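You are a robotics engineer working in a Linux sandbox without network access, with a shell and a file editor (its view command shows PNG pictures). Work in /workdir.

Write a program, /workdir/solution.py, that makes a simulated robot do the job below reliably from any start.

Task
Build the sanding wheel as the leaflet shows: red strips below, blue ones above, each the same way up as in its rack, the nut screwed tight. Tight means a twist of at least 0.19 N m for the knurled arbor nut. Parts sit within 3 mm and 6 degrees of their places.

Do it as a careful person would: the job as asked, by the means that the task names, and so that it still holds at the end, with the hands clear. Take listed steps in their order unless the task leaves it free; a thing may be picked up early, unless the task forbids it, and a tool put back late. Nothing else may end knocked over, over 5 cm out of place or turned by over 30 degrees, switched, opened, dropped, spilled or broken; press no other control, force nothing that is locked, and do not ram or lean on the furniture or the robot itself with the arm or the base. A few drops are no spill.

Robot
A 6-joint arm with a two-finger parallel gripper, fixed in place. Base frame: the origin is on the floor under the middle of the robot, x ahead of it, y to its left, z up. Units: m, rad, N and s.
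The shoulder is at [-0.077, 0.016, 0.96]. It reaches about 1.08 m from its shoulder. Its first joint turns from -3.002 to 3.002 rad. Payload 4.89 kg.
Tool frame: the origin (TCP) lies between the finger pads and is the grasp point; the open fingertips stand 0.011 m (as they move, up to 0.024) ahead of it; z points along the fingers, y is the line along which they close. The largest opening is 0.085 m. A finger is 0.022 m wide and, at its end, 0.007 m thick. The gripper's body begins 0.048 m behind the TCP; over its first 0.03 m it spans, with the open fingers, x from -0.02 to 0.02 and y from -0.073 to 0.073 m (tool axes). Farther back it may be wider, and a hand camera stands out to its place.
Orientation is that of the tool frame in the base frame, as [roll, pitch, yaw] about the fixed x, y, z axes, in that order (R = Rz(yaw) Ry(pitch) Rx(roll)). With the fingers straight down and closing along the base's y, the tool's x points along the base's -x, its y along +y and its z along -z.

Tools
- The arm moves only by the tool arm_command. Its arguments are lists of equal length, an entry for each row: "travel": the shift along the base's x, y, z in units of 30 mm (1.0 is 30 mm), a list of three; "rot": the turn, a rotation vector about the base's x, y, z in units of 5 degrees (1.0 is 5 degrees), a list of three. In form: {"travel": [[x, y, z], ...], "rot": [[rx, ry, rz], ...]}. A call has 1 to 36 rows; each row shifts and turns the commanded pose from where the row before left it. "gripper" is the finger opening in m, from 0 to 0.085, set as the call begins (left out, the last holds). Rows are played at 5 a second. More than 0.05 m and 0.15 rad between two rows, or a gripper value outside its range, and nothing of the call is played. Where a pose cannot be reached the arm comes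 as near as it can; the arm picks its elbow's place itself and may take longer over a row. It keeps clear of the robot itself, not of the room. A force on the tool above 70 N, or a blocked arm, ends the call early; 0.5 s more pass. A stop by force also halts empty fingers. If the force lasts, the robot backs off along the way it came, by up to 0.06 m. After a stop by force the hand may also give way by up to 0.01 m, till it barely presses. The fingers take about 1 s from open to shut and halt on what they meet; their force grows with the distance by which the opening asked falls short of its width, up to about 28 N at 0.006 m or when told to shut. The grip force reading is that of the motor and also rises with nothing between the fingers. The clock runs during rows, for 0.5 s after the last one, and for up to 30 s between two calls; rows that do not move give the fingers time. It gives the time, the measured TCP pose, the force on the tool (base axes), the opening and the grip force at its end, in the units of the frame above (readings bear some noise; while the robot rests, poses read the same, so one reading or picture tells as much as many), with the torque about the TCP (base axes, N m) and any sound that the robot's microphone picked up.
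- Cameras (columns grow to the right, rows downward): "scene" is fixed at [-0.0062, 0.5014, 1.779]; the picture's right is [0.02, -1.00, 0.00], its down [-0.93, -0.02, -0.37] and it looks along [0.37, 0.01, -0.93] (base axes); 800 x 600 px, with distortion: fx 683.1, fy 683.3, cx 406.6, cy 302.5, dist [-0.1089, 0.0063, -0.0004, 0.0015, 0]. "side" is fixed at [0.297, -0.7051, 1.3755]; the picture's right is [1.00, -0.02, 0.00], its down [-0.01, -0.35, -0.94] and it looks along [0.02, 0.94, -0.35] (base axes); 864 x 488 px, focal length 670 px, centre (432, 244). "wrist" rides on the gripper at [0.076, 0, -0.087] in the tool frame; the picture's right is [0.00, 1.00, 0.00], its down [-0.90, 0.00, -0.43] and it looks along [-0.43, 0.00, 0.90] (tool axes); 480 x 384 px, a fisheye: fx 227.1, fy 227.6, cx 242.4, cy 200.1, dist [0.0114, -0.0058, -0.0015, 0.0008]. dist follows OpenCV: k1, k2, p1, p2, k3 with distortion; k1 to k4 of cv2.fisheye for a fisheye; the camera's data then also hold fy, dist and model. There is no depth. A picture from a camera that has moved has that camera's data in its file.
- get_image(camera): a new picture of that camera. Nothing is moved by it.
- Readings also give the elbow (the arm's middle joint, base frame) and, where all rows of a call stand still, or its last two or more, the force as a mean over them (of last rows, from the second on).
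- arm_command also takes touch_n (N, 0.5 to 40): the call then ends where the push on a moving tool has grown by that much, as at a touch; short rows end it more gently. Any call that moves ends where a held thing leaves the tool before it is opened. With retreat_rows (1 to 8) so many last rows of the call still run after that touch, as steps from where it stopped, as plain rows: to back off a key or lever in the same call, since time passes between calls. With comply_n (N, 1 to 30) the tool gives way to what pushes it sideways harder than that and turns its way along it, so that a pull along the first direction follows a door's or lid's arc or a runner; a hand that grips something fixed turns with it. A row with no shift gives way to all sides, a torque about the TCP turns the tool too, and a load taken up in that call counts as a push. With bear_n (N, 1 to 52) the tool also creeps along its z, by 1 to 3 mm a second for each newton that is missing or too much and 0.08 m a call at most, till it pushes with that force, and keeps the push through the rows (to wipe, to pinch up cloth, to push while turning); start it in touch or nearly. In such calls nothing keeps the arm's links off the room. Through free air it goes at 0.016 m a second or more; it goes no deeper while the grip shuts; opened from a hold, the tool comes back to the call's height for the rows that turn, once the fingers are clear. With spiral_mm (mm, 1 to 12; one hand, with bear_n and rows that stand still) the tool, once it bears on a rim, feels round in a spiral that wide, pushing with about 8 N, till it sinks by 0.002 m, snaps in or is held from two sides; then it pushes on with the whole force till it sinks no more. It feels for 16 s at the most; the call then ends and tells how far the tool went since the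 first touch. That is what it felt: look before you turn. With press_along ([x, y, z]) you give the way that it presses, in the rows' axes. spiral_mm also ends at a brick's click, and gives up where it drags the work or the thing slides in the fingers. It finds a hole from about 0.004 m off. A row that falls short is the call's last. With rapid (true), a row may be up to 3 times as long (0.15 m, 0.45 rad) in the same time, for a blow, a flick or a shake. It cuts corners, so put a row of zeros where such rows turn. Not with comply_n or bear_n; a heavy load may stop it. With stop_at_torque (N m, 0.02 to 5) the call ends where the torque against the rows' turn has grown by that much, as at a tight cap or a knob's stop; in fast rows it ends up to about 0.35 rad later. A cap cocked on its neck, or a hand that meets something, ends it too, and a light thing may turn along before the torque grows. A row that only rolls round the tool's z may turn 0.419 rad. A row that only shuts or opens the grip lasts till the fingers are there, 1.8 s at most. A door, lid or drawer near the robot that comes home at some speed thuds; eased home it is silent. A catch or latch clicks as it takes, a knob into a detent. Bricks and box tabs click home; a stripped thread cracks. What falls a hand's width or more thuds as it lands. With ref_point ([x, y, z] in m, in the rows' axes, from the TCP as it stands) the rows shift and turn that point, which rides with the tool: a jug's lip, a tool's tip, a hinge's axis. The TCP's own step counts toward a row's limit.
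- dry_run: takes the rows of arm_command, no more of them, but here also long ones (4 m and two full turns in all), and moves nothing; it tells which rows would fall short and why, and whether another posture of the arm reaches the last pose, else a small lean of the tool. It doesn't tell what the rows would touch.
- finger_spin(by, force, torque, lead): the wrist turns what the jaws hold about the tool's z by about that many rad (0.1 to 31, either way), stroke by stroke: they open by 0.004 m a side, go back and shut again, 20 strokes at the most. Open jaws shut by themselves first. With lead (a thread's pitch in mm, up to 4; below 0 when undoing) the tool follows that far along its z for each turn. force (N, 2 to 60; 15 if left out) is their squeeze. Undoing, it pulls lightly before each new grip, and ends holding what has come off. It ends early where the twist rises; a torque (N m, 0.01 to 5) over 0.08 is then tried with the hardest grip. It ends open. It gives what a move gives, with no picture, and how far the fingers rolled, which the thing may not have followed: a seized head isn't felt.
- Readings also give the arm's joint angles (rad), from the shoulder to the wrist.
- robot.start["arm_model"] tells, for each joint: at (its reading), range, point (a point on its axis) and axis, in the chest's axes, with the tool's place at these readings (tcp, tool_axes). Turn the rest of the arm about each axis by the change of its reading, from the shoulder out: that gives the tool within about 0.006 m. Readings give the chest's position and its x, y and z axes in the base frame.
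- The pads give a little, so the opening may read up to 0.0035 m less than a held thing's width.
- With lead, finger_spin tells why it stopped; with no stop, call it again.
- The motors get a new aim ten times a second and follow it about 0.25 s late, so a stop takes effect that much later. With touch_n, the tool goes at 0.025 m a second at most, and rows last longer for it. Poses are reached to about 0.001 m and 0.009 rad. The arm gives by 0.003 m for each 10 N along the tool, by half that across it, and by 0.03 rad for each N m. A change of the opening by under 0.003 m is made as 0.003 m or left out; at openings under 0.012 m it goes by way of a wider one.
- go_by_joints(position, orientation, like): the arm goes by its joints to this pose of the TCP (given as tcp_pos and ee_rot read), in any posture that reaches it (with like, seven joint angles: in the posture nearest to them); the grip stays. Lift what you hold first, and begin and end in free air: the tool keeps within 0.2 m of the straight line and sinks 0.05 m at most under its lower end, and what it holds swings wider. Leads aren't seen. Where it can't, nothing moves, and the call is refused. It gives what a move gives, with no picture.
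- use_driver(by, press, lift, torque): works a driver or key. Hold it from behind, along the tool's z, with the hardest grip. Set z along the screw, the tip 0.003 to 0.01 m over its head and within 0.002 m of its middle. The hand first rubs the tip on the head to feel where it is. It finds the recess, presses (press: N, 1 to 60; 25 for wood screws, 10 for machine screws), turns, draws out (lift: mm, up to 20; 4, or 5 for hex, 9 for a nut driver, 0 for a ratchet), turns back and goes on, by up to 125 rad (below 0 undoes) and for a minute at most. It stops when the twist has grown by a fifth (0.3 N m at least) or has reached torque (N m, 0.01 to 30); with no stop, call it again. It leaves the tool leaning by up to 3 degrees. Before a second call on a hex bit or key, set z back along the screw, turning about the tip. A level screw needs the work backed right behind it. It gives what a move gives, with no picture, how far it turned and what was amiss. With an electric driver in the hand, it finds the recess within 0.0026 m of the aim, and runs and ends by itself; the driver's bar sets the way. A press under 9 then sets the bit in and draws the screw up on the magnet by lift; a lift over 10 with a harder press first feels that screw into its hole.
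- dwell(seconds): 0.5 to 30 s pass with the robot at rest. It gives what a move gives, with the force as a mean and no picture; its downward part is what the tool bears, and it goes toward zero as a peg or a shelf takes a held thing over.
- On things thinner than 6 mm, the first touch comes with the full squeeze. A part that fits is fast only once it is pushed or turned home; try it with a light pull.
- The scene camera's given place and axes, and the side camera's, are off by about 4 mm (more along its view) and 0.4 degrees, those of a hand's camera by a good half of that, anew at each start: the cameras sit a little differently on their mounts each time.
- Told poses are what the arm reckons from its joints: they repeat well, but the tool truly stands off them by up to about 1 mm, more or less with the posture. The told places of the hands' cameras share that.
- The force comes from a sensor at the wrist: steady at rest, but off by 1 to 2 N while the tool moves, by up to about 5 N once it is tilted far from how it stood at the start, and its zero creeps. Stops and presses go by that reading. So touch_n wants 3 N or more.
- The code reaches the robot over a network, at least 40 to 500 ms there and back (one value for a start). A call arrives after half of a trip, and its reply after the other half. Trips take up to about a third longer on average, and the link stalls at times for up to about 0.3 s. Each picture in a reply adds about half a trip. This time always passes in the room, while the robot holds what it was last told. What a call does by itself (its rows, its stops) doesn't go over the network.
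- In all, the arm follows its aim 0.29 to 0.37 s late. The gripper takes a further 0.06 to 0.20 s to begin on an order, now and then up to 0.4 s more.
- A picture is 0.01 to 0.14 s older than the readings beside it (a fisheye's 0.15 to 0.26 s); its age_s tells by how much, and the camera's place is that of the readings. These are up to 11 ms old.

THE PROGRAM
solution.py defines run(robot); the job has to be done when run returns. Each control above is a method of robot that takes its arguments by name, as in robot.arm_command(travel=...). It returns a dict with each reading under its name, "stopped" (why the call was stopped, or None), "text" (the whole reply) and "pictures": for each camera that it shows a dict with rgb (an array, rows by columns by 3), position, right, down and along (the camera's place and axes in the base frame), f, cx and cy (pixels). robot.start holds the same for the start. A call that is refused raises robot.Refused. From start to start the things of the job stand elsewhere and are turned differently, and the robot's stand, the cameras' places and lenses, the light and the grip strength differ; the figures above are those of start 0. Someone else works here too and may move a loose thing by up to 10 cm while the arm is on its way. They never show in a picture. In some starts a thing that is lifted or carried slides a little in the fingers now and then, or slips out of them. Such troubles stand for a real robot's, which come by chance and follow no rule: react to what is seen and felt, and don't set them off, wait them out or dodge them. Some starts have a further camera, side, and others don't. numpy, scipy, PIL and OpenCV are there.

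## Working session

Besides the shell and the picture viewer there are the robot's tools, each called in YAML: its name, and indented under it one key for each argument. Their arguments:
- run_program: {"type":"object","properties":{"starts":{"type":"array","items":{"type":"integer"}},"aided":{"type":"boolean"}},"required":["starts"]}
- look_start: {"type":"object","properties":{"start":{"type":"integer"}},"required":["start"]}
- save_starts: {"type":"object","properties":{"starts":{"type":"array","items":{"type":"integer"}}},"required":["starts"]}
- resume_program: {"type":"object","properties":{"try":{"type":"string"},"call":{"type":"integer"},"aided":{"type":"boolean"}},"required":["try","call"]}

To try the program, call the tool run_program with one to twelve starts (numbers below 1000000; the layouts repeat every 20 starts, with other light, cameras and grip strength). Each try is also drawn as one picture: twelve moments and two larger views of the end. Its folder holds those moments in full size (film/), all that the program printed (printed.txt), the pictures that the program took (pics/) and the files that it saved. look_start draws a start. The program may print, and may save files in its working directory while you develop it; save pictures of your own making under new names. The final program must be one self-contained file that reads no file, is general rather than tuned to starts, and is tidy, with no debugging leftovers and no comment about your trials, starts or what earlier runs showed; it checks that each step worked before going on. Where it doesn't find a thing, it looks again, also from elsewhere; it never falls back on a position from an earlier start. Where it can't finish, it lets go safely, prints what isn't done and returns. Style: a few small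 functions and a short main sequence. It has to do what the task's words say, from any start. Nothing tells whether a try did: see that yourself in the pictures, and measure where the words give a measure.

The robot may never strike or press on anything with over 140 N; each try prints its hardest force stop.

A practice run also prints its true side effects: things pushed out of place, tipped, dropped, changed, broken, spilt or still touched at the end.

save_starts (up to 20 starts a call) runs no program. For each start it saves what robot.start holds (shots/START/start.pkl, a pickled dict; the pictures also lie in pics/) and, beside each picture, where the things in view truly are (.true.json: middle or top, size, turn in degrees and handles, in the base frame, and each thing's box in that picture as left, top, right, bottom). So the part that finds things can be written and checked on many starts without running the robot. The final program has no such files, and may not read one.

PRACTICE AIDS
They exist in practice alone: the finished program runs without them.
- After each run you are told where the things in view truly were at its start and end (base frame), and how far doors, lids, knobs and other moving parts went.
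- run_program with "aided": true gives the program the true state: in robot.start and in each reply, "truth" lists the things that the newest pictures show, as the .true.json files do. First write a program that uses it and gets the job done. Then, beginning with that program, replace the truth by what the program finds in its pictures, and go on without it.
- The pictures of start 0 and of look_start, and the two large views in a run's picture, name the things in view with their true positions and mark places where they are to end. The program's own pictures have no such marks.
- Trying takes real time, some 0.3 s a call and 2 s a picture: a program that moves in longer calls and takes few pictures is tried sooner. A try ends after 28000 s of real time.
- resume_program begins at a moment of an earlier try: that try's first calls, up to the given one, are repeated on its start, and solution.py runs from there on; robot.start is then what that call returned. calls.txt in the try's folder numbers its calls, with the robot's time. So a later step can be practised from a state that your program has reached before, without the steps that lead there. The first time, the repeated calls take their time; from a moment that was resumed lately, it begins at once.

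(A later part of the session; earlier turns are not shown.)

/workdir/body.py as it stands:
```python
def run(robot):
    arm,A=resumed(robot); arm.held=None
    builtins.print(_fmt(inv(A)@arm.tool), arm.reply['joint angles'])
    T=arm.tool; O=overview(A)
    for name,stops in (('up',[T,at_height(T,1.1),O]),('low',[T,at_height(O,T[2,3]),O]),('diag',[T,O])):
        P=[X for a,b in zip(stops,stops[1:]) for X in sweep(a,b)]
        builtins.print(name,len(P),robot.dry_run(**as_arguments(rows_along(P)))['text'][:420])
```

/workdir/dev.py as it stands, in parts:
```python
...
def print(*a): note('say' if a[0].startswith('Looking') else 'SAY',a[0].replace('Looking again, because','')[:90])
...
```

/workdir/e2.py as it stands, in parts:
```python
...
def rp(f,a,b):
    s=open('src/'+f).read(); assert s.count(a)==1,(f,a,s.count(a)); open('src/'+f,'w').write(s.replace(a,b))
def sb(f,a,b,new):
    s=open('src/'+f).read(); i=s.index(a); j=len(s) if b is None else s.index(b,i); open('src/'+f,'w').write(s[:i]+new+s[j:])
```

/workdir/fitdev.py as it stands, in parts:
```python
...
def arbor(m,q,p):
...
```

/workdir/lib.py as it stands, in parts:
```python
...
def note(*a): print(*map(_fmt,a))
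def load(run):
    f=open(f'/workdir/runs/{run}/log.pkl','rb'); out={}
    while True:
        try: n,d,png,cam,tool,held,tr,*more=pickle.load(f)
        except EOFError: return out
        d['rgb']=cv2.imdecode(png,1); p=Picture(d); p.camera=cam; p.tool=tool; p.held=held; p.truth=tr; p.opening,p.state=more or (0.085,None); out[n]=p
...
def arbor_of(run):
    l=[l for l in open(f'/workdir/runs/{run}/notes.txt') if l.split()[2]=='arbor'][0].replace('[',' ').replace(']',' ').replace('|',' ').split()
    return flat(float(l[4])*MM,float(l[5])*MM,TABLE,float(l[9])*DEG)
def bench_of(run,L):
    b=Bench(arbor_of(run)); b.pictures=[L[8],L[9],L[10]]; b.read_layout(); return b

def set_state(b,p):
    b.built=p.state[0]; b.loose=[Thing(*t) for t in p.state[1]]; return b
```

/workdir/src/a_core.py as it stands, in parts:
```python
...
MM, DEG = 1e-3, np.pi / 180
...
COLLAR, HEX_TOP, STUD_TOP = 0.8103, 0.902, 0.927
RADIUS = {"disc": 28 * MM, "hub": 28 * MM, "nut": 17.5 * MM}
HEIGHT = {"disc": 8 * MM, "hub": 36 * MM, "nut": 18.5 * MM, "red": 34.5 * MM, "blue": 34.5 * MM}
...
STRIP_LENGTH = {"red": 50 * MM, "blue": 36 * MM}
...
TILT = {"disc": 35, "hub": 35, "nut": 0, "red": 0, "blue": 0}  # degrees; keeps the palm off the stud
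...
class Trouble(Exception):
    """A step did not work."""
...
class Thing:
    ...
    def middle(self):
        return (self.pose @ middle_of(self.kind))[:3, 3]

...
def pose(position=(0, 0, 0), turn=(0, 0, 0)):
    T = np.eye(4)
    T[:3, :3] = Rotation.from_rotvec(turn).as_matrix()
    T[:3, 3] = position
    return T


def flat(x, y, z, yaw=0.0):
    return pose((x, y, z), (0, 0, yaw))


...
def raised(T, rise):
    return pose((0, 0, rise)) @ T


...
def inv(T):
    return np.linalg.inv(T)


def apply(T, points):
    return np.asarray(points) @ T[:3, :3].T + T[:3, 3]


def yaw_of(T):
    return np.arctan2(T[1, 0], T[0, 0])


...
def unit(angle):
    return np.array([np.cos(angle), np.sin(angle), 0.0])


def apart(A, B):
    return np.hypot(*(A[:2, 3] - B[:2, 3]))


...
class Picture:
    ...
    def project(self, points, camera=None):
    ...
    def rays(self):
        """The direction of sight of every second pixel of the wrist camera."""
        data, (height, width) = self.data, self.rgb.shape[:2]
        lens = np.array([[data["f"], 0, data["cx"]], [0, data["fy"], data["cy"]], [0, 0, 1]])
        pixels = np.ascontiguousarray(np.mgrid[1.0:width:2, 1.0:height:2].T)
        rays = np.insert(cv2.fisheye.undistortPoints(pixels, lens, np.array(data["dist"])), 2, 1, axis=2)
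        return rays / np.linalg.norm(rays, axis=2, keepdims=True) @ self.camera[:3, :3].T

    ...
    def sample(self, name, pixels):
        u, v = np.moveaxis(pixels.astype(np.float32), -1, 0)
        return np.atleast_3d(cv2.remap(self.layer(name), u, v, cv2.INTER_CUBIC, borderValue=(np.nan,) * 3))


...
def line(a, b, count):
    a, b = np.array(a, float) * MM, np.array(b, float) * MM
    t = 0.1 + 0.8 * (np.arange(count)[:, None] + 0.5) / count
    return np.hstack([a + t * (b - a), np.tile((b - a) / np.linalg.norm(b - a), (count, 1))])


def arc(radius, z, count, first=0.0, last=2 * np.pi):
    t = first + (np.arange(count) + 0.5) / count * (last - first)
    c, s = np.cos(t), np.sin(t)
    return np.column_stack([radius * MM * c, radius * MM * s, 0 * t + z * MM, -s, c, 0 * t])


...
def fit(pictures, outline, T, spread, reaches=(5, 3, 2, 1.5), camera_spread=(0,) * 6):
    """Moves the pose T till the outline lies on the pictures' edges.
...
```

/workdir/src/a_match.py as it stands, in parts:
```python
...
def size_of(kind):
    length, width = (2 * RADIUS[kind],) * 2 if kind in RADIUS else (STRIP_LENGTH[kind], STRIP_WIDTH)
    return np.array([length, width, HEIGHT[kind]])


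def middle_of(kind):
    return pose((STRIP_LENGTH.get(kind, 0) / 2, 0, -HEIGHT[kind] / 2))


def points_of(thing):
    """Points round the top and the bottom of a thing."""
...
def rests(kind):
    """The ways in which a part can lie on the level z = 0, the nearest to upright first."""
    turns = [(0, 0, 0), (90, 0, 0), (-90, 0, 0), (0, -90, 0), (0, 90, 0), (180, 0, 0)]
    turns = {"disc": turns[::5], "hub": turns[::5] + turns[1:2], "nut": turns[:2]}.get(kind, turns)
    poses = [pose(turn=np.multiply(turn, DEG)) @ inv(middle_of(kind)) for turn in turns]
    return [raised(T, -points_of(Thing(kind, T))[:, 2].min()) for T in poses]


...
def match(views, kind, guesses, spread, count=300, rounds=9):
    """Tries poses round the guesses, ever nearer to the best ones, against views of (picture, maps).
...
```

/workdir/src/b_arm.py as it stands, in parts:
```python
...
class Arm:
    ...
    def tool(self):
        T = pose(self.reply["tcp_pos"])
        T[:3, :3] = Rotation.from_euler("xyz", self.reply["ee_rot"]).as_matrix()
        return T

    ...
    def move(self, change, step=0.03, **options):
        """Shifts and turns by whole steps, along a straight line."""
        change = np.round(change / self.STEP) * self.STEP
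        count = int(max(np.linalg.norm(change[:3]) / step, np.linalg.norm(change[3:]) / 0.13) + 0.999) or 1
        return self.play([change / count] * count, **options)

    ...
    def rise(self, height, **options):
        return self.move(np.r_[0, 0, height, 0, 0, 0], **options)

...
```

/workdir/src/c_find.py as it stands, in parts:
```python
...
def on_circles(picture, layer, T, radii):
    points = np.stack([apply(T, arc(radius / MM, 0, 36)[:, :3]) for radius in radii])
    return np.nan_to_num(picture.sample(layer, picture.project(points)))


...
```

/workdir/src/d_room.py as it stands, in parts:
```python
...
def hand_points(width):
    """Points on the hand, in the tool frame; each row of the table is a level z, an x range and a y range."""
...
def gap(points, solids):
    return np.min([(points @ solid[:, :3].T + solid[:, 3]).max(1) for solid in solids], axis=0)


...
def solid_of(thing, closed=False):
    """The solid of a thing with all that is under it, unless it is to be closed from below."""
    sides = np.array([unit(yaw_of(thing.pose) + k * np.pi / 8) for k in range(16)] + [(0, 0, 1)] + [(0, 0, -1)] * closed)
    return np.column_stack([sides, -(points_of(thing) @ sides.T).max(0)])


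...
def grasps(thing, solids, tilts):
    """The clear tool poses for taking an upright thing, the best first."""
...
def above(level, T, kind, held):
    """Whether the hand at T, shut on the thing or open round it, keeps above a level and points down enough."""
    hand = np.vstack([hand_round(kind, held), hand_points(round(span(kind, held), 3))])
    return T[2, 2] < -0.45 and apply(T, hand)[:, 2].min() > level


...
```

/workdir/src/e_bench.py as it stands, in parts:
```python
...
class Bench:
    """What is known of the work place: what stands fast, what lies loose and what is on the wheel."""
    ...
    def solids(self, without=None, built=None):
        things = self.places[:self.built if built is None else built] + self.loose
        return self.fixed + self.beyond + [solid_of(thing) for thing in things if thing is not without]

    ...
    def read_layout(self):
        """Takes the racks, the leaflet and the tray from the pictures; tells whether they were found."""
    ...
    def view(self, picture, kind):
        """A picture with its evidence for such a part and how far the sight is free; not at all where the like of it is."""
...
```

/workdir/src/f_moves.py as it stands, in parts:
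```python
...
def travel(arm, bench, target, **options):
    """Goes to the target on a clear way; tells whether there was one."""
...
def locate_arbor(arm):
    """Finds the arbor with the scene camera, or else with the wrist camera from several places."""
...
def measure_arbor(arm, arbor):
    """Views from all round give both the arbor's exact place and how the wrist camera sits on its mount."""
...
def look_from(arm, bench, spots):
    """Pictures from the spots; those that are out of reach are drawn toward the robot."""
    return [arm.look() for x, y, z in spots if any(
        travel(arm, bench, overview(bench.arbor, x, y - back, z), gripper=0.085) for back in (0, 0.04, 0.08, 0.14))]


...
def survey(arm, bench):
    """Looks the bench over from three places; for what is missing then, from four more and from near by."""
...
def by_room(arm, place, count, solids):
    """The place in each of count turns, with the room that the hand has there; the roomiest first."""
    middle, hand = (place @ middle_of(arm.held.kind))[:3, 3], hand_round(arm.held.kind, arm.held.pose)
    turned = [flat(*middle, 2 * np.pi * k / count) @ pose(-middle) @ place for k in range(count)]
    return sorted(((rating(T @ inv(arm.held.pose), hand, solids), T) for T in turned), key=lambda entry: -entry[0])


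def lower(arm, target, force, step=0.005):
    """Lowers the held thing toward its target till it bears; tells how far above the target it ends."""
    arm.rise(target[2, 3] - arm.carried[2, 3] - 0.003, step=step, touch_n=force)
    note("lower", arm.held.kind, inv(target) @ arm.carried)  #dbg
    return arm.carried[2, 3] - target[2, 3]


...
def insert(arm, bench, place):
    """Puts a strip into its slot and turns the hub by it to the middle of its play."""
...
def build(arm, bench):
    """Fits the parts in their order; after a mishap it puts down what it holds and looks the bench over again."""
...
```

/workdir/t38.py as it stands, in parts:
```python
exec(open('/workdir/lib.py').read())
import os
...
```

View /workdir/v/a.png

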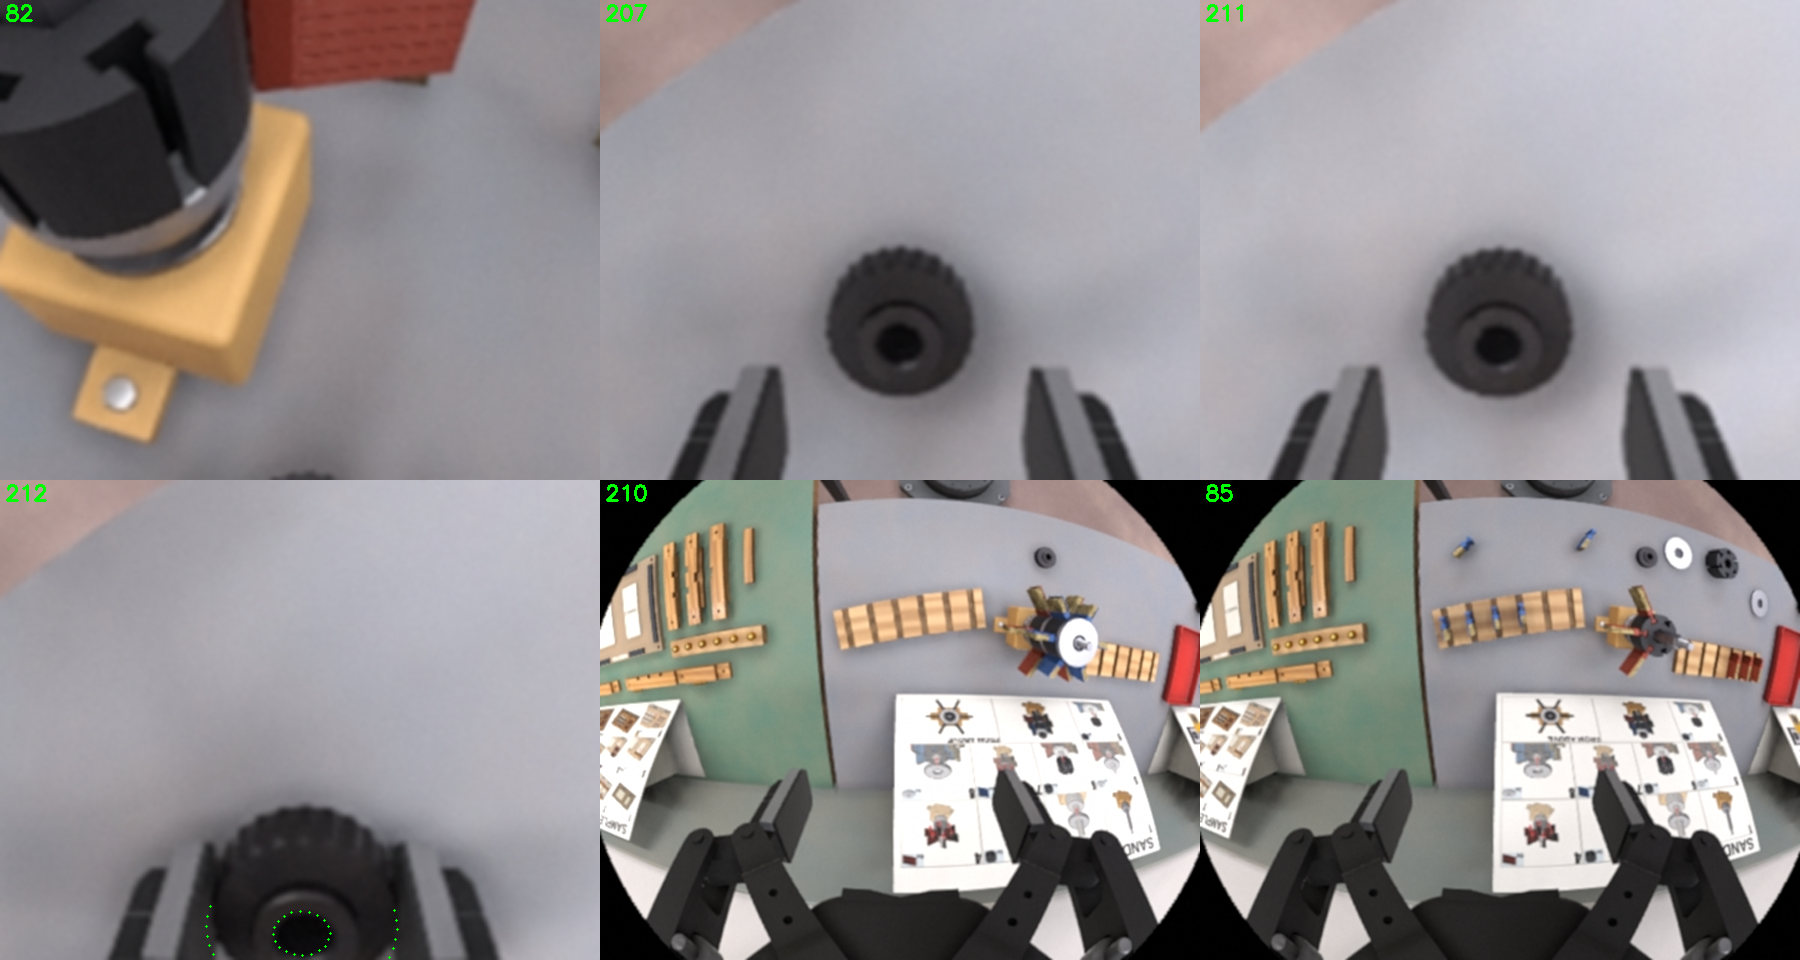

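```bash
cd /workdir && cat > t42.py <<'E'
exec(open('/workdir/lib.py').read())
import re,os
out=[]
for run in sorted(os.listdir('runs')):
    if run[:3] not in('021','022','023','024','025','026'): continue
    if not os.path.exists(f'runs/{run}/notes.txt'): continue
    lines=open(f'runs/{run}/notes.txt').read().split('\n')
    L=None
    for i,l in enumerate(lines):
        w=l.split()
        if len(w)>3 and w[2]=='refit' and w[3]=='nut':
            L=L or load(run)
            n=int(w[1][1:]); t=[x for x in lines[i-3:i] if ' take nut' in x]
            if not t: continue
            v=list(map(float,re.findall(r'-?\d+\.\d+',t[-1])[:6])); d=list(map(float,re.findall(r'-?\d+\.\d+',l)))
            def P(v):
                T=pose(np.array(v[:3])*MM); T[:3,:3]=Rotation.from_euler('xyz',v[3:6],degrees=True).as_matrix(); return T
            T=arbor_of(run)@P(v)@P(d[1:7])
            out.append((run,n,L[n].data,L[n].camera,T,d[0]))
pickle.dump(out,open('nuts.pkl','wb')); print(len(out))
ims=[]
for run,n,d,cam,T,s in out:
    p=Picture(d); p.camera=cam; u=p.project(apply(T,[[0,0,-.005]]))[0]
    im=cv2.getRectSubPix(d['rgb'],(70,70),tuple(map(float,u))); im=cv2.resize(im,None,fx=3,fy=3,interpolation=cv2.INTER_CUBIC)
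    cv2.putText(im,f'{run[1:3]}_{run[9:]} {n} {s:.2f}',(2,14),0,.5,(0,255,0),1); ims.append(im)
while len(ims)%8: ims.append(0*ims[0])
cv2.imwrite('v/a.png',np.vstack([np.hstack(ims[i:i+8]) for i in range(0,len(ims),8)])[...,::-1])
E
python3 t42.py
```

```text
Traceback (most recent call last):
  File "/workdir/t42.py", line 18, in <module>
    T=arbor_of(run)@P(v)@P(d[1:7])
                    ~^^^
  File "/workdir/t42.py", line 17, in P
    T=pose(np.array(v[:3])*MM); T[:3,:3]=Rotation.from_euler('xyz',v[3:6],degrees=True).as_matrix(); return T
  File "<string>", line 59, in pose
ValueError: could not broadcast input array from shape (2,) into shape (3,)
```

View /workdir/v/a.png

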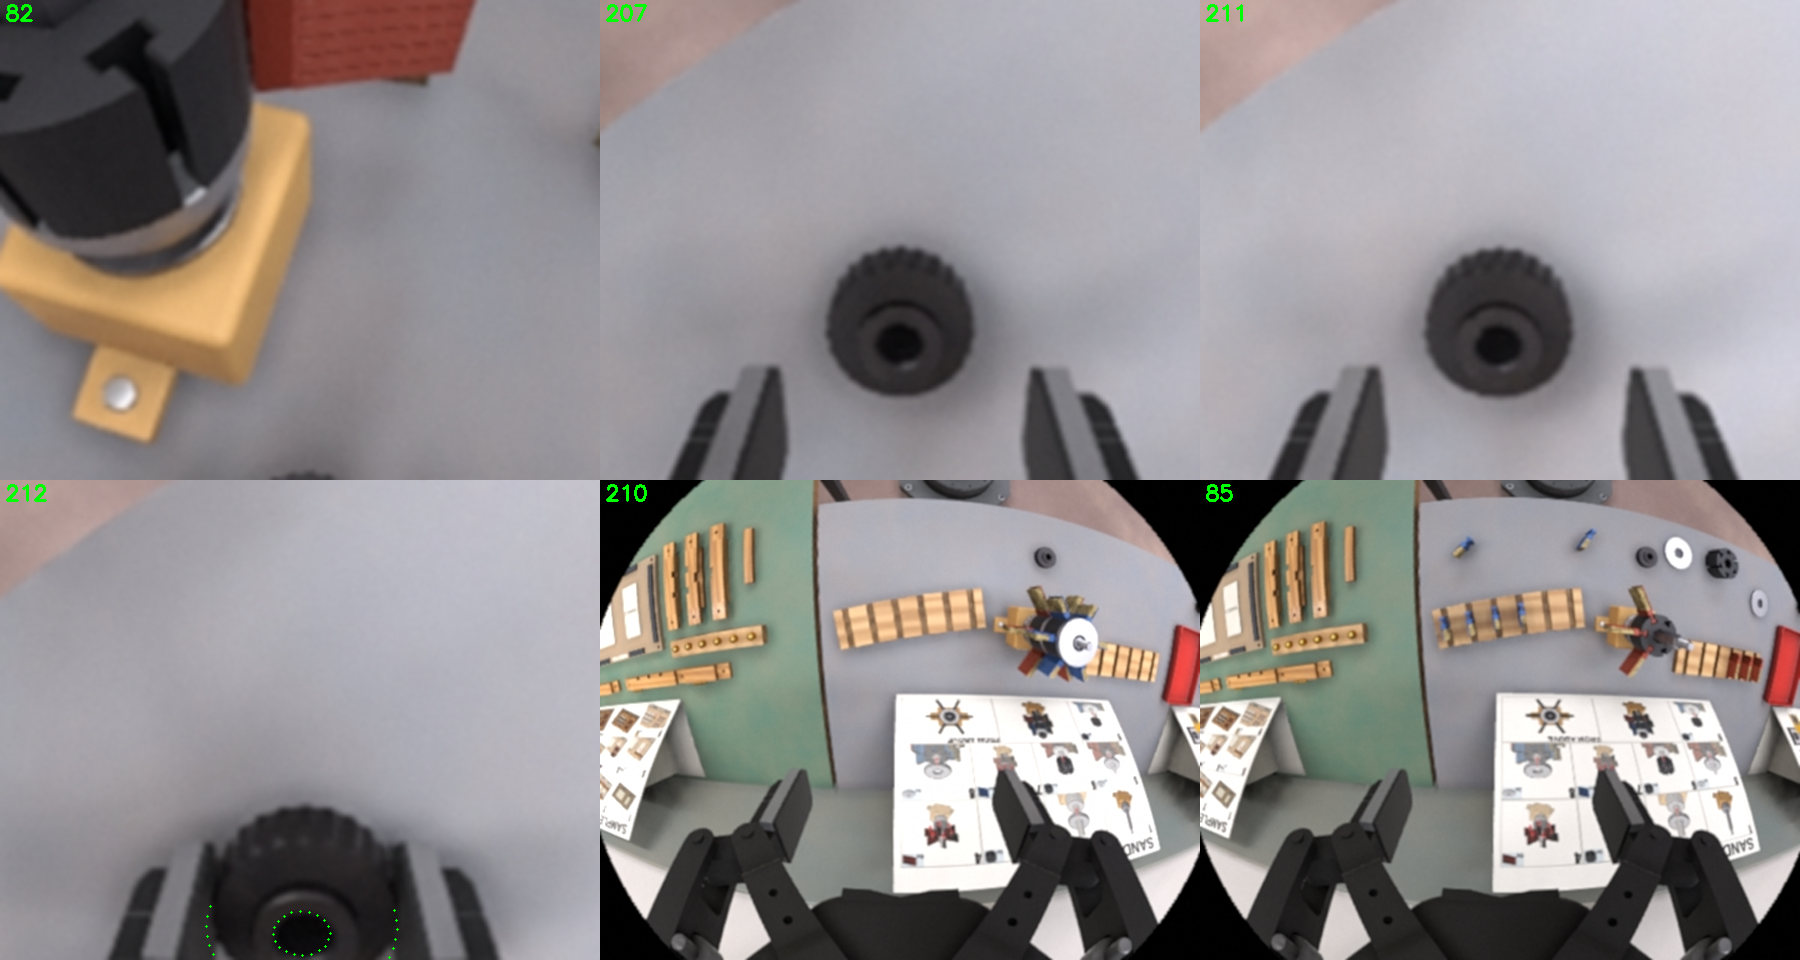

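```bash
cd /workdir && sed -i "s/('021','022','023','024','025','026')/('024','025','026')/" t42.py && python3 t42.py
```

```text
61
```

View /workdir/v/a.png

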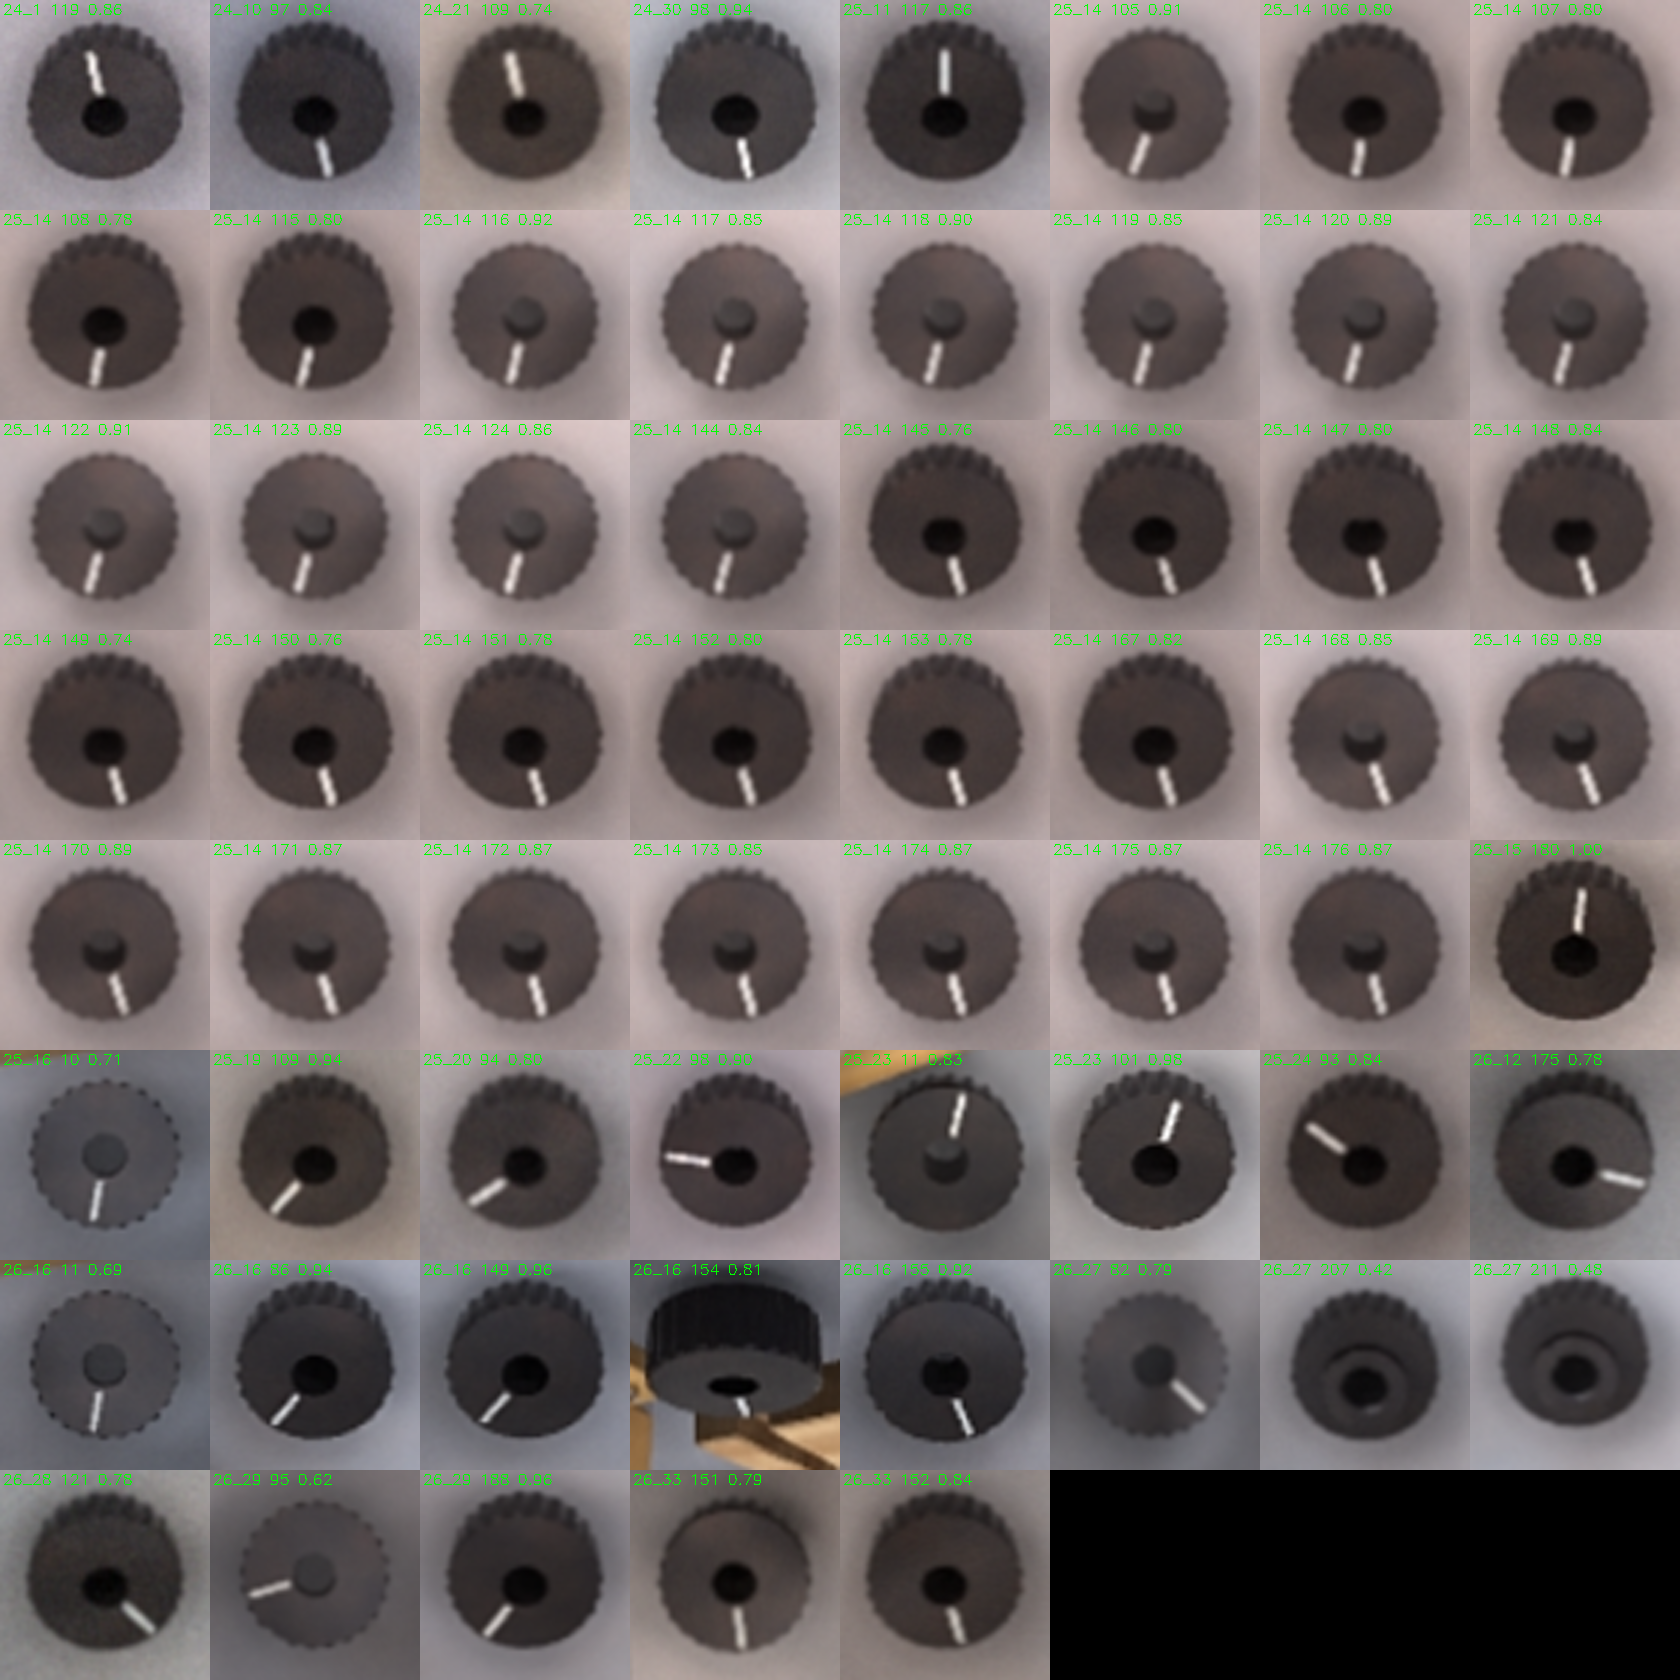

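```bash
cd /workdir && cp -r src src_026 && cat > e4.py <<'E'
exec(open('/workdir/e2.py').read())
# a. the nut has a head and a boss
rp('a_core.py','POCKET = (17.55','NUT_HEAD = 12.5 * MM  # its knurled part, with a white mark on top and a boss below\nPOCKET = (17.55')
rp('a_match.py','return np.array([length, width, HEIGHT[kind]])','return np.array([length, width, NUT_HEAD if kind == "nut" else HEIGHT[kind]])')
rp('a_match.py','''    return pose((STRIP_LENGTH.get(kind, 0) / 2, 0, -HEIGHT[kind] / 2))
''','''    return pose((STRIP_LENGTH.get(kind, 0) / 2, 0, -size_of(kind)[2] / 2))


def tumbled(kind, T, angle):
    return T @ middle_of(kind) @ pose(turn=(0, angle, 0)) @ inv(middle_of(kind))


def settled(kind, T):
    """The thing at this pose, taken as level if it nearly is; discs and hubs are the same either way up."""
    if kind in REVERSIBLE and T[2, 2] < 0:
        T = tumbled(kind, T, np.pi)
    if T[2, 2] > np.cos(7 * DEG):
        T = flat(*(T @ middle_of(kind))[:3, 3], yaw_of(T)) @ inv(middle_of(kind))
    return Thing(kind, T)
''')
rp('a_core.py','NUT_HEAD = 12.5','REVERSIBLE = ("disc", "hub")\nNUT_HEAD = 12.5')
rp('a_match.py','''{"disc": turns[::5], "hub": turns[::5] + turns[1:2], "nut": turns[:2]}''','''{"disc": turns[::5], "hub": turns[::5] + turns[1:3], "nut": turns[:3] + turns[5:]}''')
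sb('a_match.py','def neck_shade','def how_it_lies','''def neck_shade(picture, T):
    """How much darker than its spine the neck of a strip looks."""
    y = 4 * np.sign(apply(inv(T), picture.camera[:3, 3])[1])
    lines = np.stack([apply(T, line((x, y, -34), (x, y, 0), 12)[:, :3]) for x in (7.5, 14.5)])
    return np.clip(np.nan_to_num(np.diff(picture.sample("log", picture.project(lines)).mean((1, 2)))[0] / 60), -0.2, 0.2)


def white_mark(picture, T):
    """Above zero if the top of the nut shows its mark, below if it should but does not."""
    eye = apply(inv(T), picture.camera[:3, 3])
    spokes = on_circles(picture, "log", T, [0.009, 0.011, 0.013], 90)[..., 0].mean(0)
    return np.clip((spokes.max() - np.median(spokes)) / 60 - 0.3, -0.2, 0.2) * (eye[2] > 0.25 * np.linalg.norm(eye))


''')
sb('a_match.py','    if kind not in RADIUS:\n        turned',None,'''    if kind == "disc":
        T, share, _ = fit(pictures, disc_outline, settled(kind, T).pose, (3, 3, 3, 6, 6, 0))
    elif kind != "hub":
        telltale, step = (white_mark, 180) if kind == "nut" else (neck_shade, 90)
        fits = [match(views, kind, [tumbled(kind, T, a * DEG)], (1, 1, 0, 0, 0, 1), rounds=4) for a in range(0, 360, step)]
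        note("necks", [(round(1e3 * f[2]), round(float(np.mean([telltale(p, f[0]) for p in pictures])), 2)) for f in fits])  #dbg
        T, share, _ = max(fits, key=lambda entry: entry[2] * (1 + np.mean([telltale(p, entry[0]) for p in pictures])))
    note("lies", kind, share, T)  #dbg
    return settled(kind, T) if share > 0.4 else None
''')
rp('c_find.py','''def on_circles(picture, layer, T, radii):
    points = np.stack([apply(T, arc(radius / MM, 0, 36)[:, :3]) for radius in radii])
    return np.nan_to_num(picture.sample(layer, picture.project(points)))


''','')
rp('a_match.py','def neck_shade','''def on_circles(picture, layer, T, radii, count=36):
    points = np.stack([apply(T, arc(radius / MM, 0, count)[:, :3]) for radius in radii])
    return np.nan_to_num(picture.sample(layer, picture.project(points)))


def neck_shade''')
rp('c_find.py','''(7, 4, 2.5, 1.5))
    else:''','''(7, 4, 2.5, 1.5))
        seen *= kind != "nut" or white_mark(view[0], T) >= 0
    else:''')
rp('d_room.py','''    return [rest for rest in rests(kind) if above(0.0006, rest @ inv(held), kind, held)]''',
'''    spin = flat(0, 0, 0, -np.arctan2(held[1, 1], held[1, 0]) * (kind in RADIUS))
    return [rest @ spin for rest in rests(kind) if above(0.0006, rest @ spin @ inv(held), kind, held)]''')
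rp('d_room.py','up = abs(rest[2, 2]) if kind in RADIUS else','up = abs(rest[2, 2]) if kind in REVERSIBLE else')
rp('f_moves.py','''            places = [Thing(kind, T) for room, T in by_room(arm, spot @ rest, 24, solids)[:9:2] if room > 0]
            for place in places:
                takeable = not place.upright or grasps(place, solids, [TILT[kind]])
                if takeable and travel(arm, bench, raised(place.pose, 0.02) @ inv(arm.held.pose)):
                    note("put", kind, inv(bench.arbor) @ place.pose)  #dbg
                    lower(arm, place.pose, 5, step=0.004)
''','''            for T in [T for room, T in by_room(arm, spot @ rest, 24, solids)[:9:2] if room > 0]:
                place = settled(kind, T)
                takeable = not place.upright or grasps(place, solids, [TILT[kind]])
                if takeable and travel(arm, bench, raised(T, 0.02) @ inv(arm.held.pose)):
                    note("put", kind, inv(bench.arbor) @ T)  #dbg
                    lower(arm, T, 5, step=0.004)
''')
# b. doubt
rp('e_bench.py','self.pictures, self.table, self.beyond = [], None, []','self.pictures, self.table, self.beyond = [], None, []\n        self.doubt = None  # where a thing could not be taken')
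rp('e_bench.py','''        for score, thing in sorted(found, key=lambda entry: -entry[0]):
            if self.missing''','''        if self.doubt is not None and any(apart(thing.pose, self.doubt) < 0.008 for _, thing in found):
            found = [(score, thing) for score, thing in found if apart(thing.pose, self.doubt) > 0.05]
        for score, thing in sorted(found, key=lambda entry: -entry[0]):
            if self.missing''')
rp('f_moves.py','''    bench.loose.remove(thing)
''','''    bench.loose.remove(thing)
    bench.doubt = thing.pose
''')
rp('f_moves.py','''did not shut on the {kind} part")
''','''did not shut on the {kind} part")
    bench.doubt = None
''')
rp('f_moves.py','''    raise Trouble(f"the {kind} part cannot be reached")''','''    bench.doubt = wanted.pose
    raise Trouble(f"the {kind} part cannot be reached")''')
rp('f_moves.py','''            survey(arm, bench)
''','''            survey(arm, bench)
            bench.doubt = None
''')
# c. lift
rp('f_moves.py','def see_grip','''def lift(arm, bench):
    """Lifts the held thing a little and, if it is under the wheel, draws it out."""
    arm.rise(0.02, step=0.01)
    thing, wheel = Thing(arm.held.kind, arm.carried), [solid_of(place) for place in bench.places[:bench.built]]
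    way = unit(np.arctan2(*(thing.middle - bench.arbor[:3, 3])[1::-1]))
    if wheel and thing.middle[2] < COLLAR and gap(points_of(thing), wheel).min() < 0.005:
        out = next(d for d in itertools.count(0, 0.005) if gap(points_of(thing) + d * way, wheel).min() > 0.005)
        note("draw out", out)  #dbg
        arm.rise(np.clip(COLLAR - points_of(thing)[:, 2].max(), 0, 0.025), step=0.01)
        arm.move(np.r_[out * way, 0, 0, 0], step=0.01)


def see_grip''')
rp('f_moves.py','''    arm.rise(0.02, step=0.01)
    put_aside''','''    lift(arm, bench)
    put_aside''')
rp('f_moves.py','''            arm.rise(0.02, step=0.01)
            return
''','''            return lift(arm, bench)
''')
# e.
rp('f_moves.py','''    for _, target in by_room(arm, place.pose, 6 if kind == "hub" else 24, bench.solids())[:4]:
''','''    turns = by_room(arm, place.pose, 6 if kind == "hub" else 24, bench.solids())
    note("rooms", [round(1e3 * room) for room, _ in turns])  #dbg
    for target in [T for k, (room, T) in enumerate(turns) if k < 4 or room > 0]:
''')
# f.
rp('e_bench.py','''        hand = hand_points(round(picture.opening''','''        free *= apply(inv(self.arbor), eye + free[..., None] * rays)[..., 1] > -TABLE_FRONT
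        hand = hand_points(round(picture.opening''')
rp('e_bench.py','-0.22:0.25:0.006','-TABLE_FRONT:0.25:0.006')
rp('e_bench.py','x, x + 1, -0.2, 1, top)','x, x + 1, -TABLE_FRONT, 1, top)')
rp('a_core.py','KIT_REACH = ','TABLE_FRONT = 0.20  # how far before the arbor the table ends\nKIT_REACH = ')
# g.
rp('d_room.py','for y in (y0, y1) for side','for y in np.linspace(y0, y1, int(y1 - y0) // 15 + 2) for side')
E
python3 e4.py && ./build.sh && cat > t43.py <<'E'
exec(open('/workdir/lib.py').read())
print(len(hand_points(0.048)), len(hand_points(0.085)))
r=[]
for run,n,d,cam,T,s in pickle.load(open('nuts.pkl','rb')):
    p=Picture(d); p.camera=cam
    sp=on_circles(p,'log',T,[.009,.011,.013],90)[...,0].mean(0)
    r.append((round(float((sp.max()-np.median(sp))/60),2),run[2:],n))
print(sorted(r)[:8])
E
python3 t43.py; cat t40.py
```

```text
1380 solution.py
1358 1286
[(0.1, '6_start27', 211), (0.17, '6_start27', 207), (0.8, '6_start29', 95), (0.87, '5_start14', 117), (0.88, '6_start27', 82), (0.9, '5_start14', 118), (0.9, '5_start14', 144), (0.91, '5_start14', 116)]
exec(open('/workdir/t36.py').read().split("if __name__")[0])
def case(run,ns,kind,built,xy,z=0.02):
    L=load(run); b=state(run,L,ns[-1],built,xy); pt=apply(b.arbor,(*xy,z))
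    th=how_it_lies([b.view(L[k],kind) for k in ns],kind,pt); print('   ',run,th and th.middle.round(4), near_truth(b,L,ns[-1],pt))
case('025_start15',range(93,97),'blue',13,(0.202,0.032))
case('025_start15',range(104,108),'blue',13,(0.226,-0.01))
case('024_start1',range(104,108),'blue',15,(0.178,0.044))
```

```bash
cd /workdir && sed -i 's|np.median(spokes)) / 60 - 0.3,|np.median(spokes)) / 60 - 0.45,|' src/a_match.py && cat > t44.py <<'E'
exec(open('/workdir/lib.py').read())
import sys,copy
for run in sys.argv[1:]:
    L=load(run); b=bench_of(run,L)
    # survey triples
    ns=[n for n in L if n>10 and L[n].data.get('model')=='fisheye' and abs(L[n].tool[2,3]-1.10)<0.004 and abs(apply(inv(b.arbor),L[n].tool[:3,3])[0])<0.003 and L[n].held is None and n+2 in L and L[n].state]
    last=-1
    for n in ns:
        set_state(b,L[n]); 
        if b.built<3 or b.built==last: continue
        last=b.built
        b.loose=[t for t in b.loose if t.kind not in RADIUS and t.upright]
        out=[]; places=b.places; built=b.built
        for k,pl in enumerate(places):
            if pl.kind in RADIUS or k>built+0: continue
            b.places=places[:k]+places[k+1:]; b.built=built-(k<built)
            views=[b.view(L[m],pl.kind) for m in (n,n+1,n+2)]
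            T,s,sc=match(views,pl.kind,[pl.pose],(1,1,1,0,0,2),rounds=3)
            out.append(('*' if k>=built else '')+'%.2f/%.1f'%(s,sc*1e3))
        b.places=places
        print(run[4:],n,built,*out)
E
time python3 t44.py 026_start28 026_start27 026_start16
```

```text
start28 67 8 0.29/2.0 0.40/5.5 0.42/5.3 0.42/5.6 0.44/5.7 0.29/2.0
start27 59 3 0.12/0.8 *-0.66/-6.8
start27 83 5 0.16/1.1 0.43/5.9 0.43/5.5 *-0.69/-7.2
start27 95 6 0.15/1.0 0.42/5.9 0.44/5.5 0.40/5.4 *-0.69/-6.7
start27 115 7 0.17/1.2 0.41/5.7 0.46/5.8 0.40/5.5 0.52/6.6 *-0.68/-3.4
start27 176 14 -0.06/-0.3 0.28/2.6 0.50/3.2 0.45/4.0 0.49/3.3 0.17/0.4 0.51/3.8 0.61/7.4 0.53/6.7 0.58/6.9 *-0.58/-5.2
start27 200 16 -0.12/-0.3 0.31/2.4 0.54/3.4 0.48/3.3 0.52/3.4 0.09/0.2 0.51/3.8 0.62/7.4 0.54/6.8 0.56/6.8 0.61/7.9 0.50/3.8
start27 208 17 -0.30/-0.6 0.30/2.4 0.51/3.2 0.49/3.3 0.49/3.3 0.03/0.1 0.27/1.6 0.44/3.9 0.40/4.3 0.45/3.9 0.49/5.2 0.36/2.0
start16 38 3 0.32/2.6 *-0.66/-7.0
start16 68 4 0.37/3.0 0.54/7.9 *-0.66/-6.1
start16 104 8 0.25/2.0 0.53/7.6 0.51/6.3 0.45/5.9 0.53/6.9 0.31/2.4
start16 151 17 -0.25/-0.6 0.47/4.2 0.52/3.4 0.47/3.7 0.51/3.5 0.26/0.8 0.40/2.8 0.44/4.5 0.52/4.8 0.62/7.1 0.55/4.6 0.50/3.2
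real	0m38.636s
user	1m1.212s
sys	0m1.611s
```

```bash
cd /workdir && grep -h "reply" runs/02[456]*/notes.txt | grep -o "\['[^]]*\]" | sed 's/[0-9.]\+/N/g' | sort | uniq -c | sort -rn | head; grep -n -B3 -A3 thud runs/026_start28/notes.txt | cut -c1-170 | head -60
```

```text
     34 ['the tool went since the first touch:[N, -N, -N]
     30 ['the tool went since the first touch:[-N, -N, -N]
     29 ['heard:thud']
     24 ['the tool went since the first touch:[N, N, -N]
     22 ['the tool went since the first touch:[-N, N, -N]
      5 ['the tool went since the first touch:[N, N, N]
      5 ['the tool went since the first touch:[-N, -N, N]
      4 ['the tool went since the first touch:[N, -N, N]
      1 ['the tool went since the first touch:[-N, N, N]
156-  632 p70 refit disc 0.978 [-0.1 1.3 0.0 | 0.0 0.0 -0.0]
157-  640 p71 held disc 0.989 [-0.9 0.8 -0.2 | 0.0 0.0 0.0]
158-  647 p71 drop disc [-1.4 -63.6 219.4 | 0.3 0.0 70.6]
159:  649 p71   reply  ['heard:thud'] F [-0.5, -0.7, 0.4] w 0.062
160-  651 p71 say  the disc part was dropped.
161-  670 p74 ring nut 1.687 [167.1 -150.7 18.5 | 0.0 0.0 -0.0]
162-  670 p74 ring disc 1.644 [258.7 -140.1 8.0 | 0.0 0.0 -0.0]
--
166-  680 p74 take disc [-13.9 -70.8 8.0 | 0.0 0.0 -0.0] [-15.3 -75.5 23.6 | 180.0 -35.0 72.8] 0.004
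167-  680 p75 refit disc 0.633 [-0.9 -0.3 0.0 | 0.0 0.0 -0.0]
168-  687 p76 held disc 0.633 [0.4 -1.5 -0.1 | -0.0 0.0 -0.0]
169:  692 p76   reply  ['heard:thud'] F [2.5, -0.6, 0.8] w 0.055
170-  698 p77 held disc 0.678 [0.3 0.2 -1.0 | 0.0 0.0 -0.0]
171-  704 p77 lower disc [1.0 -0.6 -1.7 | 0.1 0.1 -0.1]
172-  709 p78 on arbor disc 0.667 0.595 [0.3 0.9 0.1 | 0.0 0.0 -0.0]
```

```bash
cd /workdir && cat > e5.py <<'E'
exec(open('/workdir/e2.py').read())
rp('b_arm.py','''            if self.reply["stopped"] or''','''            if self.held and "thud" in str(self.reply.get("heard")):
                raise Trouble("something has fallen")
            if self.reply["stopped"] or''')
rp('e_bench.py','''    def read_rings(self):''','''    def is_gone(self, place):
        """Whether the pictures show that a strip is no longer in its slot."""
        views = [self.view(picture, place.kind, without=place) for picture in self.pictures]
        note("still in", match(views, place.kind, [place.pose], (1, 1, 1, 0, 0, 2), rounds=3)[1])  #dbg
        return match(views, place.kind, [place.pose], (1, 1, 1, 0, 0, 2), rounds=3)[1] < -0.45

    def recount(self):
        """Makes the slots of the topmost hub that have lost their strips the next to be filled."""
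        strips = itertools.takewhile(lambda place: place.kind not in RADIUS, self.places[:self.built][::-1])
        for place in list(filter(self.is_gone, strips)):
            self.places.remove(place)
            self.built -= 1
            self.places.insert(self.built, place)

    def read_rings(self):''')
rp('e_bench.py','def view(self, picture, kind):','def view(self, picture, kind, without=None):')
rp('e_bench.py','''        eye, rays, things = picture.camera[:3, 3], picture.rays(), self.places[:-1][:self.built] + self.loose
''','''        eye, rays = picture.camera[:3, 3], picture.rays()
        things = [thing for thing in self.places[:-1][:self.built] + self.loose if thing is not without]
''')
rp('f_moves.py','''    for spots in (((0, 0.05), (-0.2, 0.05), (0.2, 0.05)), ((0.27, 0.12), (0.08, 0.14), (-0.1, 0.14), (-0.3, 0.12))):
        bench.pictures += look_from(arm, bench, [(x, y, 0.36) for x, y in spots])
        if bench.pictures and (bench.places or bench.read_layout()):
            bench.read_rings()
''','''    for spots in (FIRST_VIEWS, MORE_VIEWS):
        bench.pictures += look_from(arm, bench, spots)
        if bench.pictures and (bench.places or bench.read_layout()):
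            bench.read_rings()
            bench.recount()
''')
rp('f_moves.py','''def travel(arm''','''FIRST_VIEWS = [(0, 0.05, 0.36), (-0.2, 0.05, 0.36), (0.2, 0.05, 0.36)]  # in the arbor's frame
MORE_VIEWS = [(0.27, 0.12, 0.36), (0.08, 0.14, 0.36), (-0.1, 0.14, 0.36), (-0.3, 0.12, 0.36)]


def travel(arm''')
rp('f_moves.py','''def stand_clear(''','''def inspect(arm, bench):
    bench.pictures = look_from(arm, bench, FIRST_VIEWS[::-1])
    if bench.pictures and any(bench.is_gone(place) for place in bench.places if place.kind not in RADIUS):
        raise Trouble("a strip has come out of the wheel")


def stand_clear(''')
sb('f_moves.py','def run(robot)',None,'''def run(robot):
    arm, bench = Arm(robot), None
    try:
        bench = Bench(measure_arbor(arm, locate_arbor(arm)))
        build(arm, bench)
        inspect(arm, bench)
        print("The wheel is built and the nut is tight.")
    except (Trouble, robot.Refused) as trouble:
        left = ", ".join(place.kind for place in bench.places[bench.built:]) if bench and bench.places else "all"
        print(f"The wheel is not finished, because {trouble}. Parts not yet put on: {left or 'none'}.")
    if bench:
        stand_clear(arm, bench)
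''')
E
python3 e5.py && ./build.sh && python3 t44.py 026_start12 026_start29 026_start33 026_start25; python3 t40.py | grep "   "
```

```text
1409 solution.py
start12 49 5 0.33/2.3 0.53/7.4 0.52/6.7 *-0.68/-7.2
start29 98 5 0.34/2.4 0.47/6.6 0.53/6.8 *-0.69/-7.2
start29 139 8 0.13/0.7 0.42/4.9 0.43/4.9 0.38/4.6 0.47/5.1 0.16/0.9
start33 41 3 0.30/2.1 *-0.60/-6.1
start33 65 5 0.30/2.1 0.48/6.6 0.50/6.6 *-0.66/-7.1
start33 85 6 0.35/2.3 0.50/6.8 0.50/6.6 0.45/6.0 *-0.68/-6.7
start25 186 8 0.19/1.3 0.44/6.3 0.49/6.4 0.43/5.9 0.46/6.0 0.18/1.2
    025_start15 [0.6167 0.4586 0.7619] {'centre': [0.617, 0.458, 0.763], 'yaw': 45.0, 'tilt': 1}
    025_start15 [0.5986 0.4086 0.7517] {'centre': [0.598, 0.407, 0.752], 'yaw': -109.0, 'tilt': 90}
    024_start1 [0.7069 0.3706 0.7587] {'centre': [0.582, 0.437, 0.835], 'yaw': -45.0, 'tilt': 2}
```

```bash
cd /workdir && cat mkexp.py exp_head.py exp.py | head -80; grep -n "" runs/026_start27/calls.txt | awk -F'[: ]+' '{print}' | grep -E " 15[12][0-9]\.?[0-9]* " | head -20; head -3 runs/026_start27/calls.txt
```

```text
# usage: mkexp.py RUN n body.py  -> solution.py with arm state from picture n of RUN
import sys
exec(open('/workdir/lib.py').read())
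L=load(sys.argv[1]); p=L[int(sys.argv[2])]; C=camera_pose(p.data)
lit=lambda T:'np.array(%s)'%np.round(T,8).tolist()
line_=[l for l in open(f'runs/{sys.argv[1]}/notes.txt') if ' arbor ' in l][0].replace('[',' ').replace(']',' ').replace('|',' ').split()
x,y,yaw=float(line_[4]),float(line_[5]),float(line_[9])
head=f'''
def resumed(robot):
    arm=Arm.__new__(Arm); arm.robot,arm.reply=robot,robot.start
    arm.mount={lit(inv(p.tool)@C)}; arm.correction={lit(inv(C)@p.camera)}
    arm.held={'None' if not p.held else 'Thing(%r,%s)'%(p.held[0],lit(p.held[1]))}
    return arm, flat({x}*MM,{y}*MM,TABLE,{yaw}*DEG)
'''
src=''.join(open(f).read() for f in sorted(glob.glob('/workdir/src/[a-z]_*.py')))
open('solution.py','w').write(src+open('dev.py').read()+head+open(sys.argv[3]).read())
def run(robot):
    arm=Arm.__new__(Arm); arm.robot,arm.reply=robot,robot.start
    A=flat(0.44493211,0.5011884,TABLE,-45.11*DEG); ax=A[:2,3]
    arm.correction=pose(np.array([1.5225,.376,-4.370])*MM,(-6.706e-3,2.719e-3,0.88e-3))
    arm.mount=np.array([[-5.91356085e-05, -9.01582692e-01, -4.32606802e-01,7.64743900e-02],[ 9.99999944e-01,  8.94040472e-05, -3.23020226e-04,-4.81063517e-04],[ 3.29906244e-04, -4.32606797e-01,  9.01582636e-01,-8.65227499e-02],[0,0,0,1]])
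    def to(T,**k):
        ok=arm.follow(sweep(arm.tool,T),**k)
        if not ok: show(arm,'FAIL')
        if np.linalg.norm(arm.tool[:3,3]-T[:3,3])>0.0012 or np.linalg.norm(turn_between(arm.tool,T))>.01: arm.go(T)
    def up(z=1.0): arm.shift([0,0,z-arm.tool[2,3]])
def run(robot):
    arm=Arm(robot)
    def to(T,**k):
        ok=arm.follow(sweep(arm.tool,T),**k)
        if not ok: show(arm,'FAIL')
    p=Picture(robot.start['pictures']['scene']); LOG.append(('scene',p.data,p.camera,None))
    c=p.camera[:3,3]+p.camera[:3,2]*(TABLE-p.camera[2,3])/p.camera[2,2]
    A,q=find_arbor(p,flat(*c,np.arctan2(c[1],c[0])-np.pi/2))
    for x in (0,-.2,.2):
        to(A@downward((x,.05,.36),-np.pi/2)); snap(arm,f'over{x}')
    to(A@downward((0,0,.3),-np.pi/2))
    for h,z in ((30,.28),(30,.205),(-30,.205),(-90,.205),(-150,.205),(-210,.205)):
        to(A@downward((0,0,z),h*DEG)); snap(arm,f'arb{h}_{z}')
    arm.shift([0,0,.1])
994:994 1510.2 s arm_command
995:995 1510.3 s get_image
996:996 1511.9 s arm_command
997:997 1512.1 s dry_run
998:998 1513.9 s arm_command
999:999 1517.2 s arm_command
1000:1000 1517.3 s get_image
1001:1001 1518.8 s arm_command
1002:1002 1521.4 s arm_command
1003:1003 1523.1 s arm_command
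1004:1004 1524.7 s arm_command
1005:1005 1524.8 s get_image
1006:1006 1525.3 s dry_run
1007:1007 1526.2 s arm_command
1008:1008 1529.4 s arm_command
1009:1009 1529.5 s get_image
1 3.7 s arm_command
2 3.8 s get_image
3 6.1 s arm_command
```

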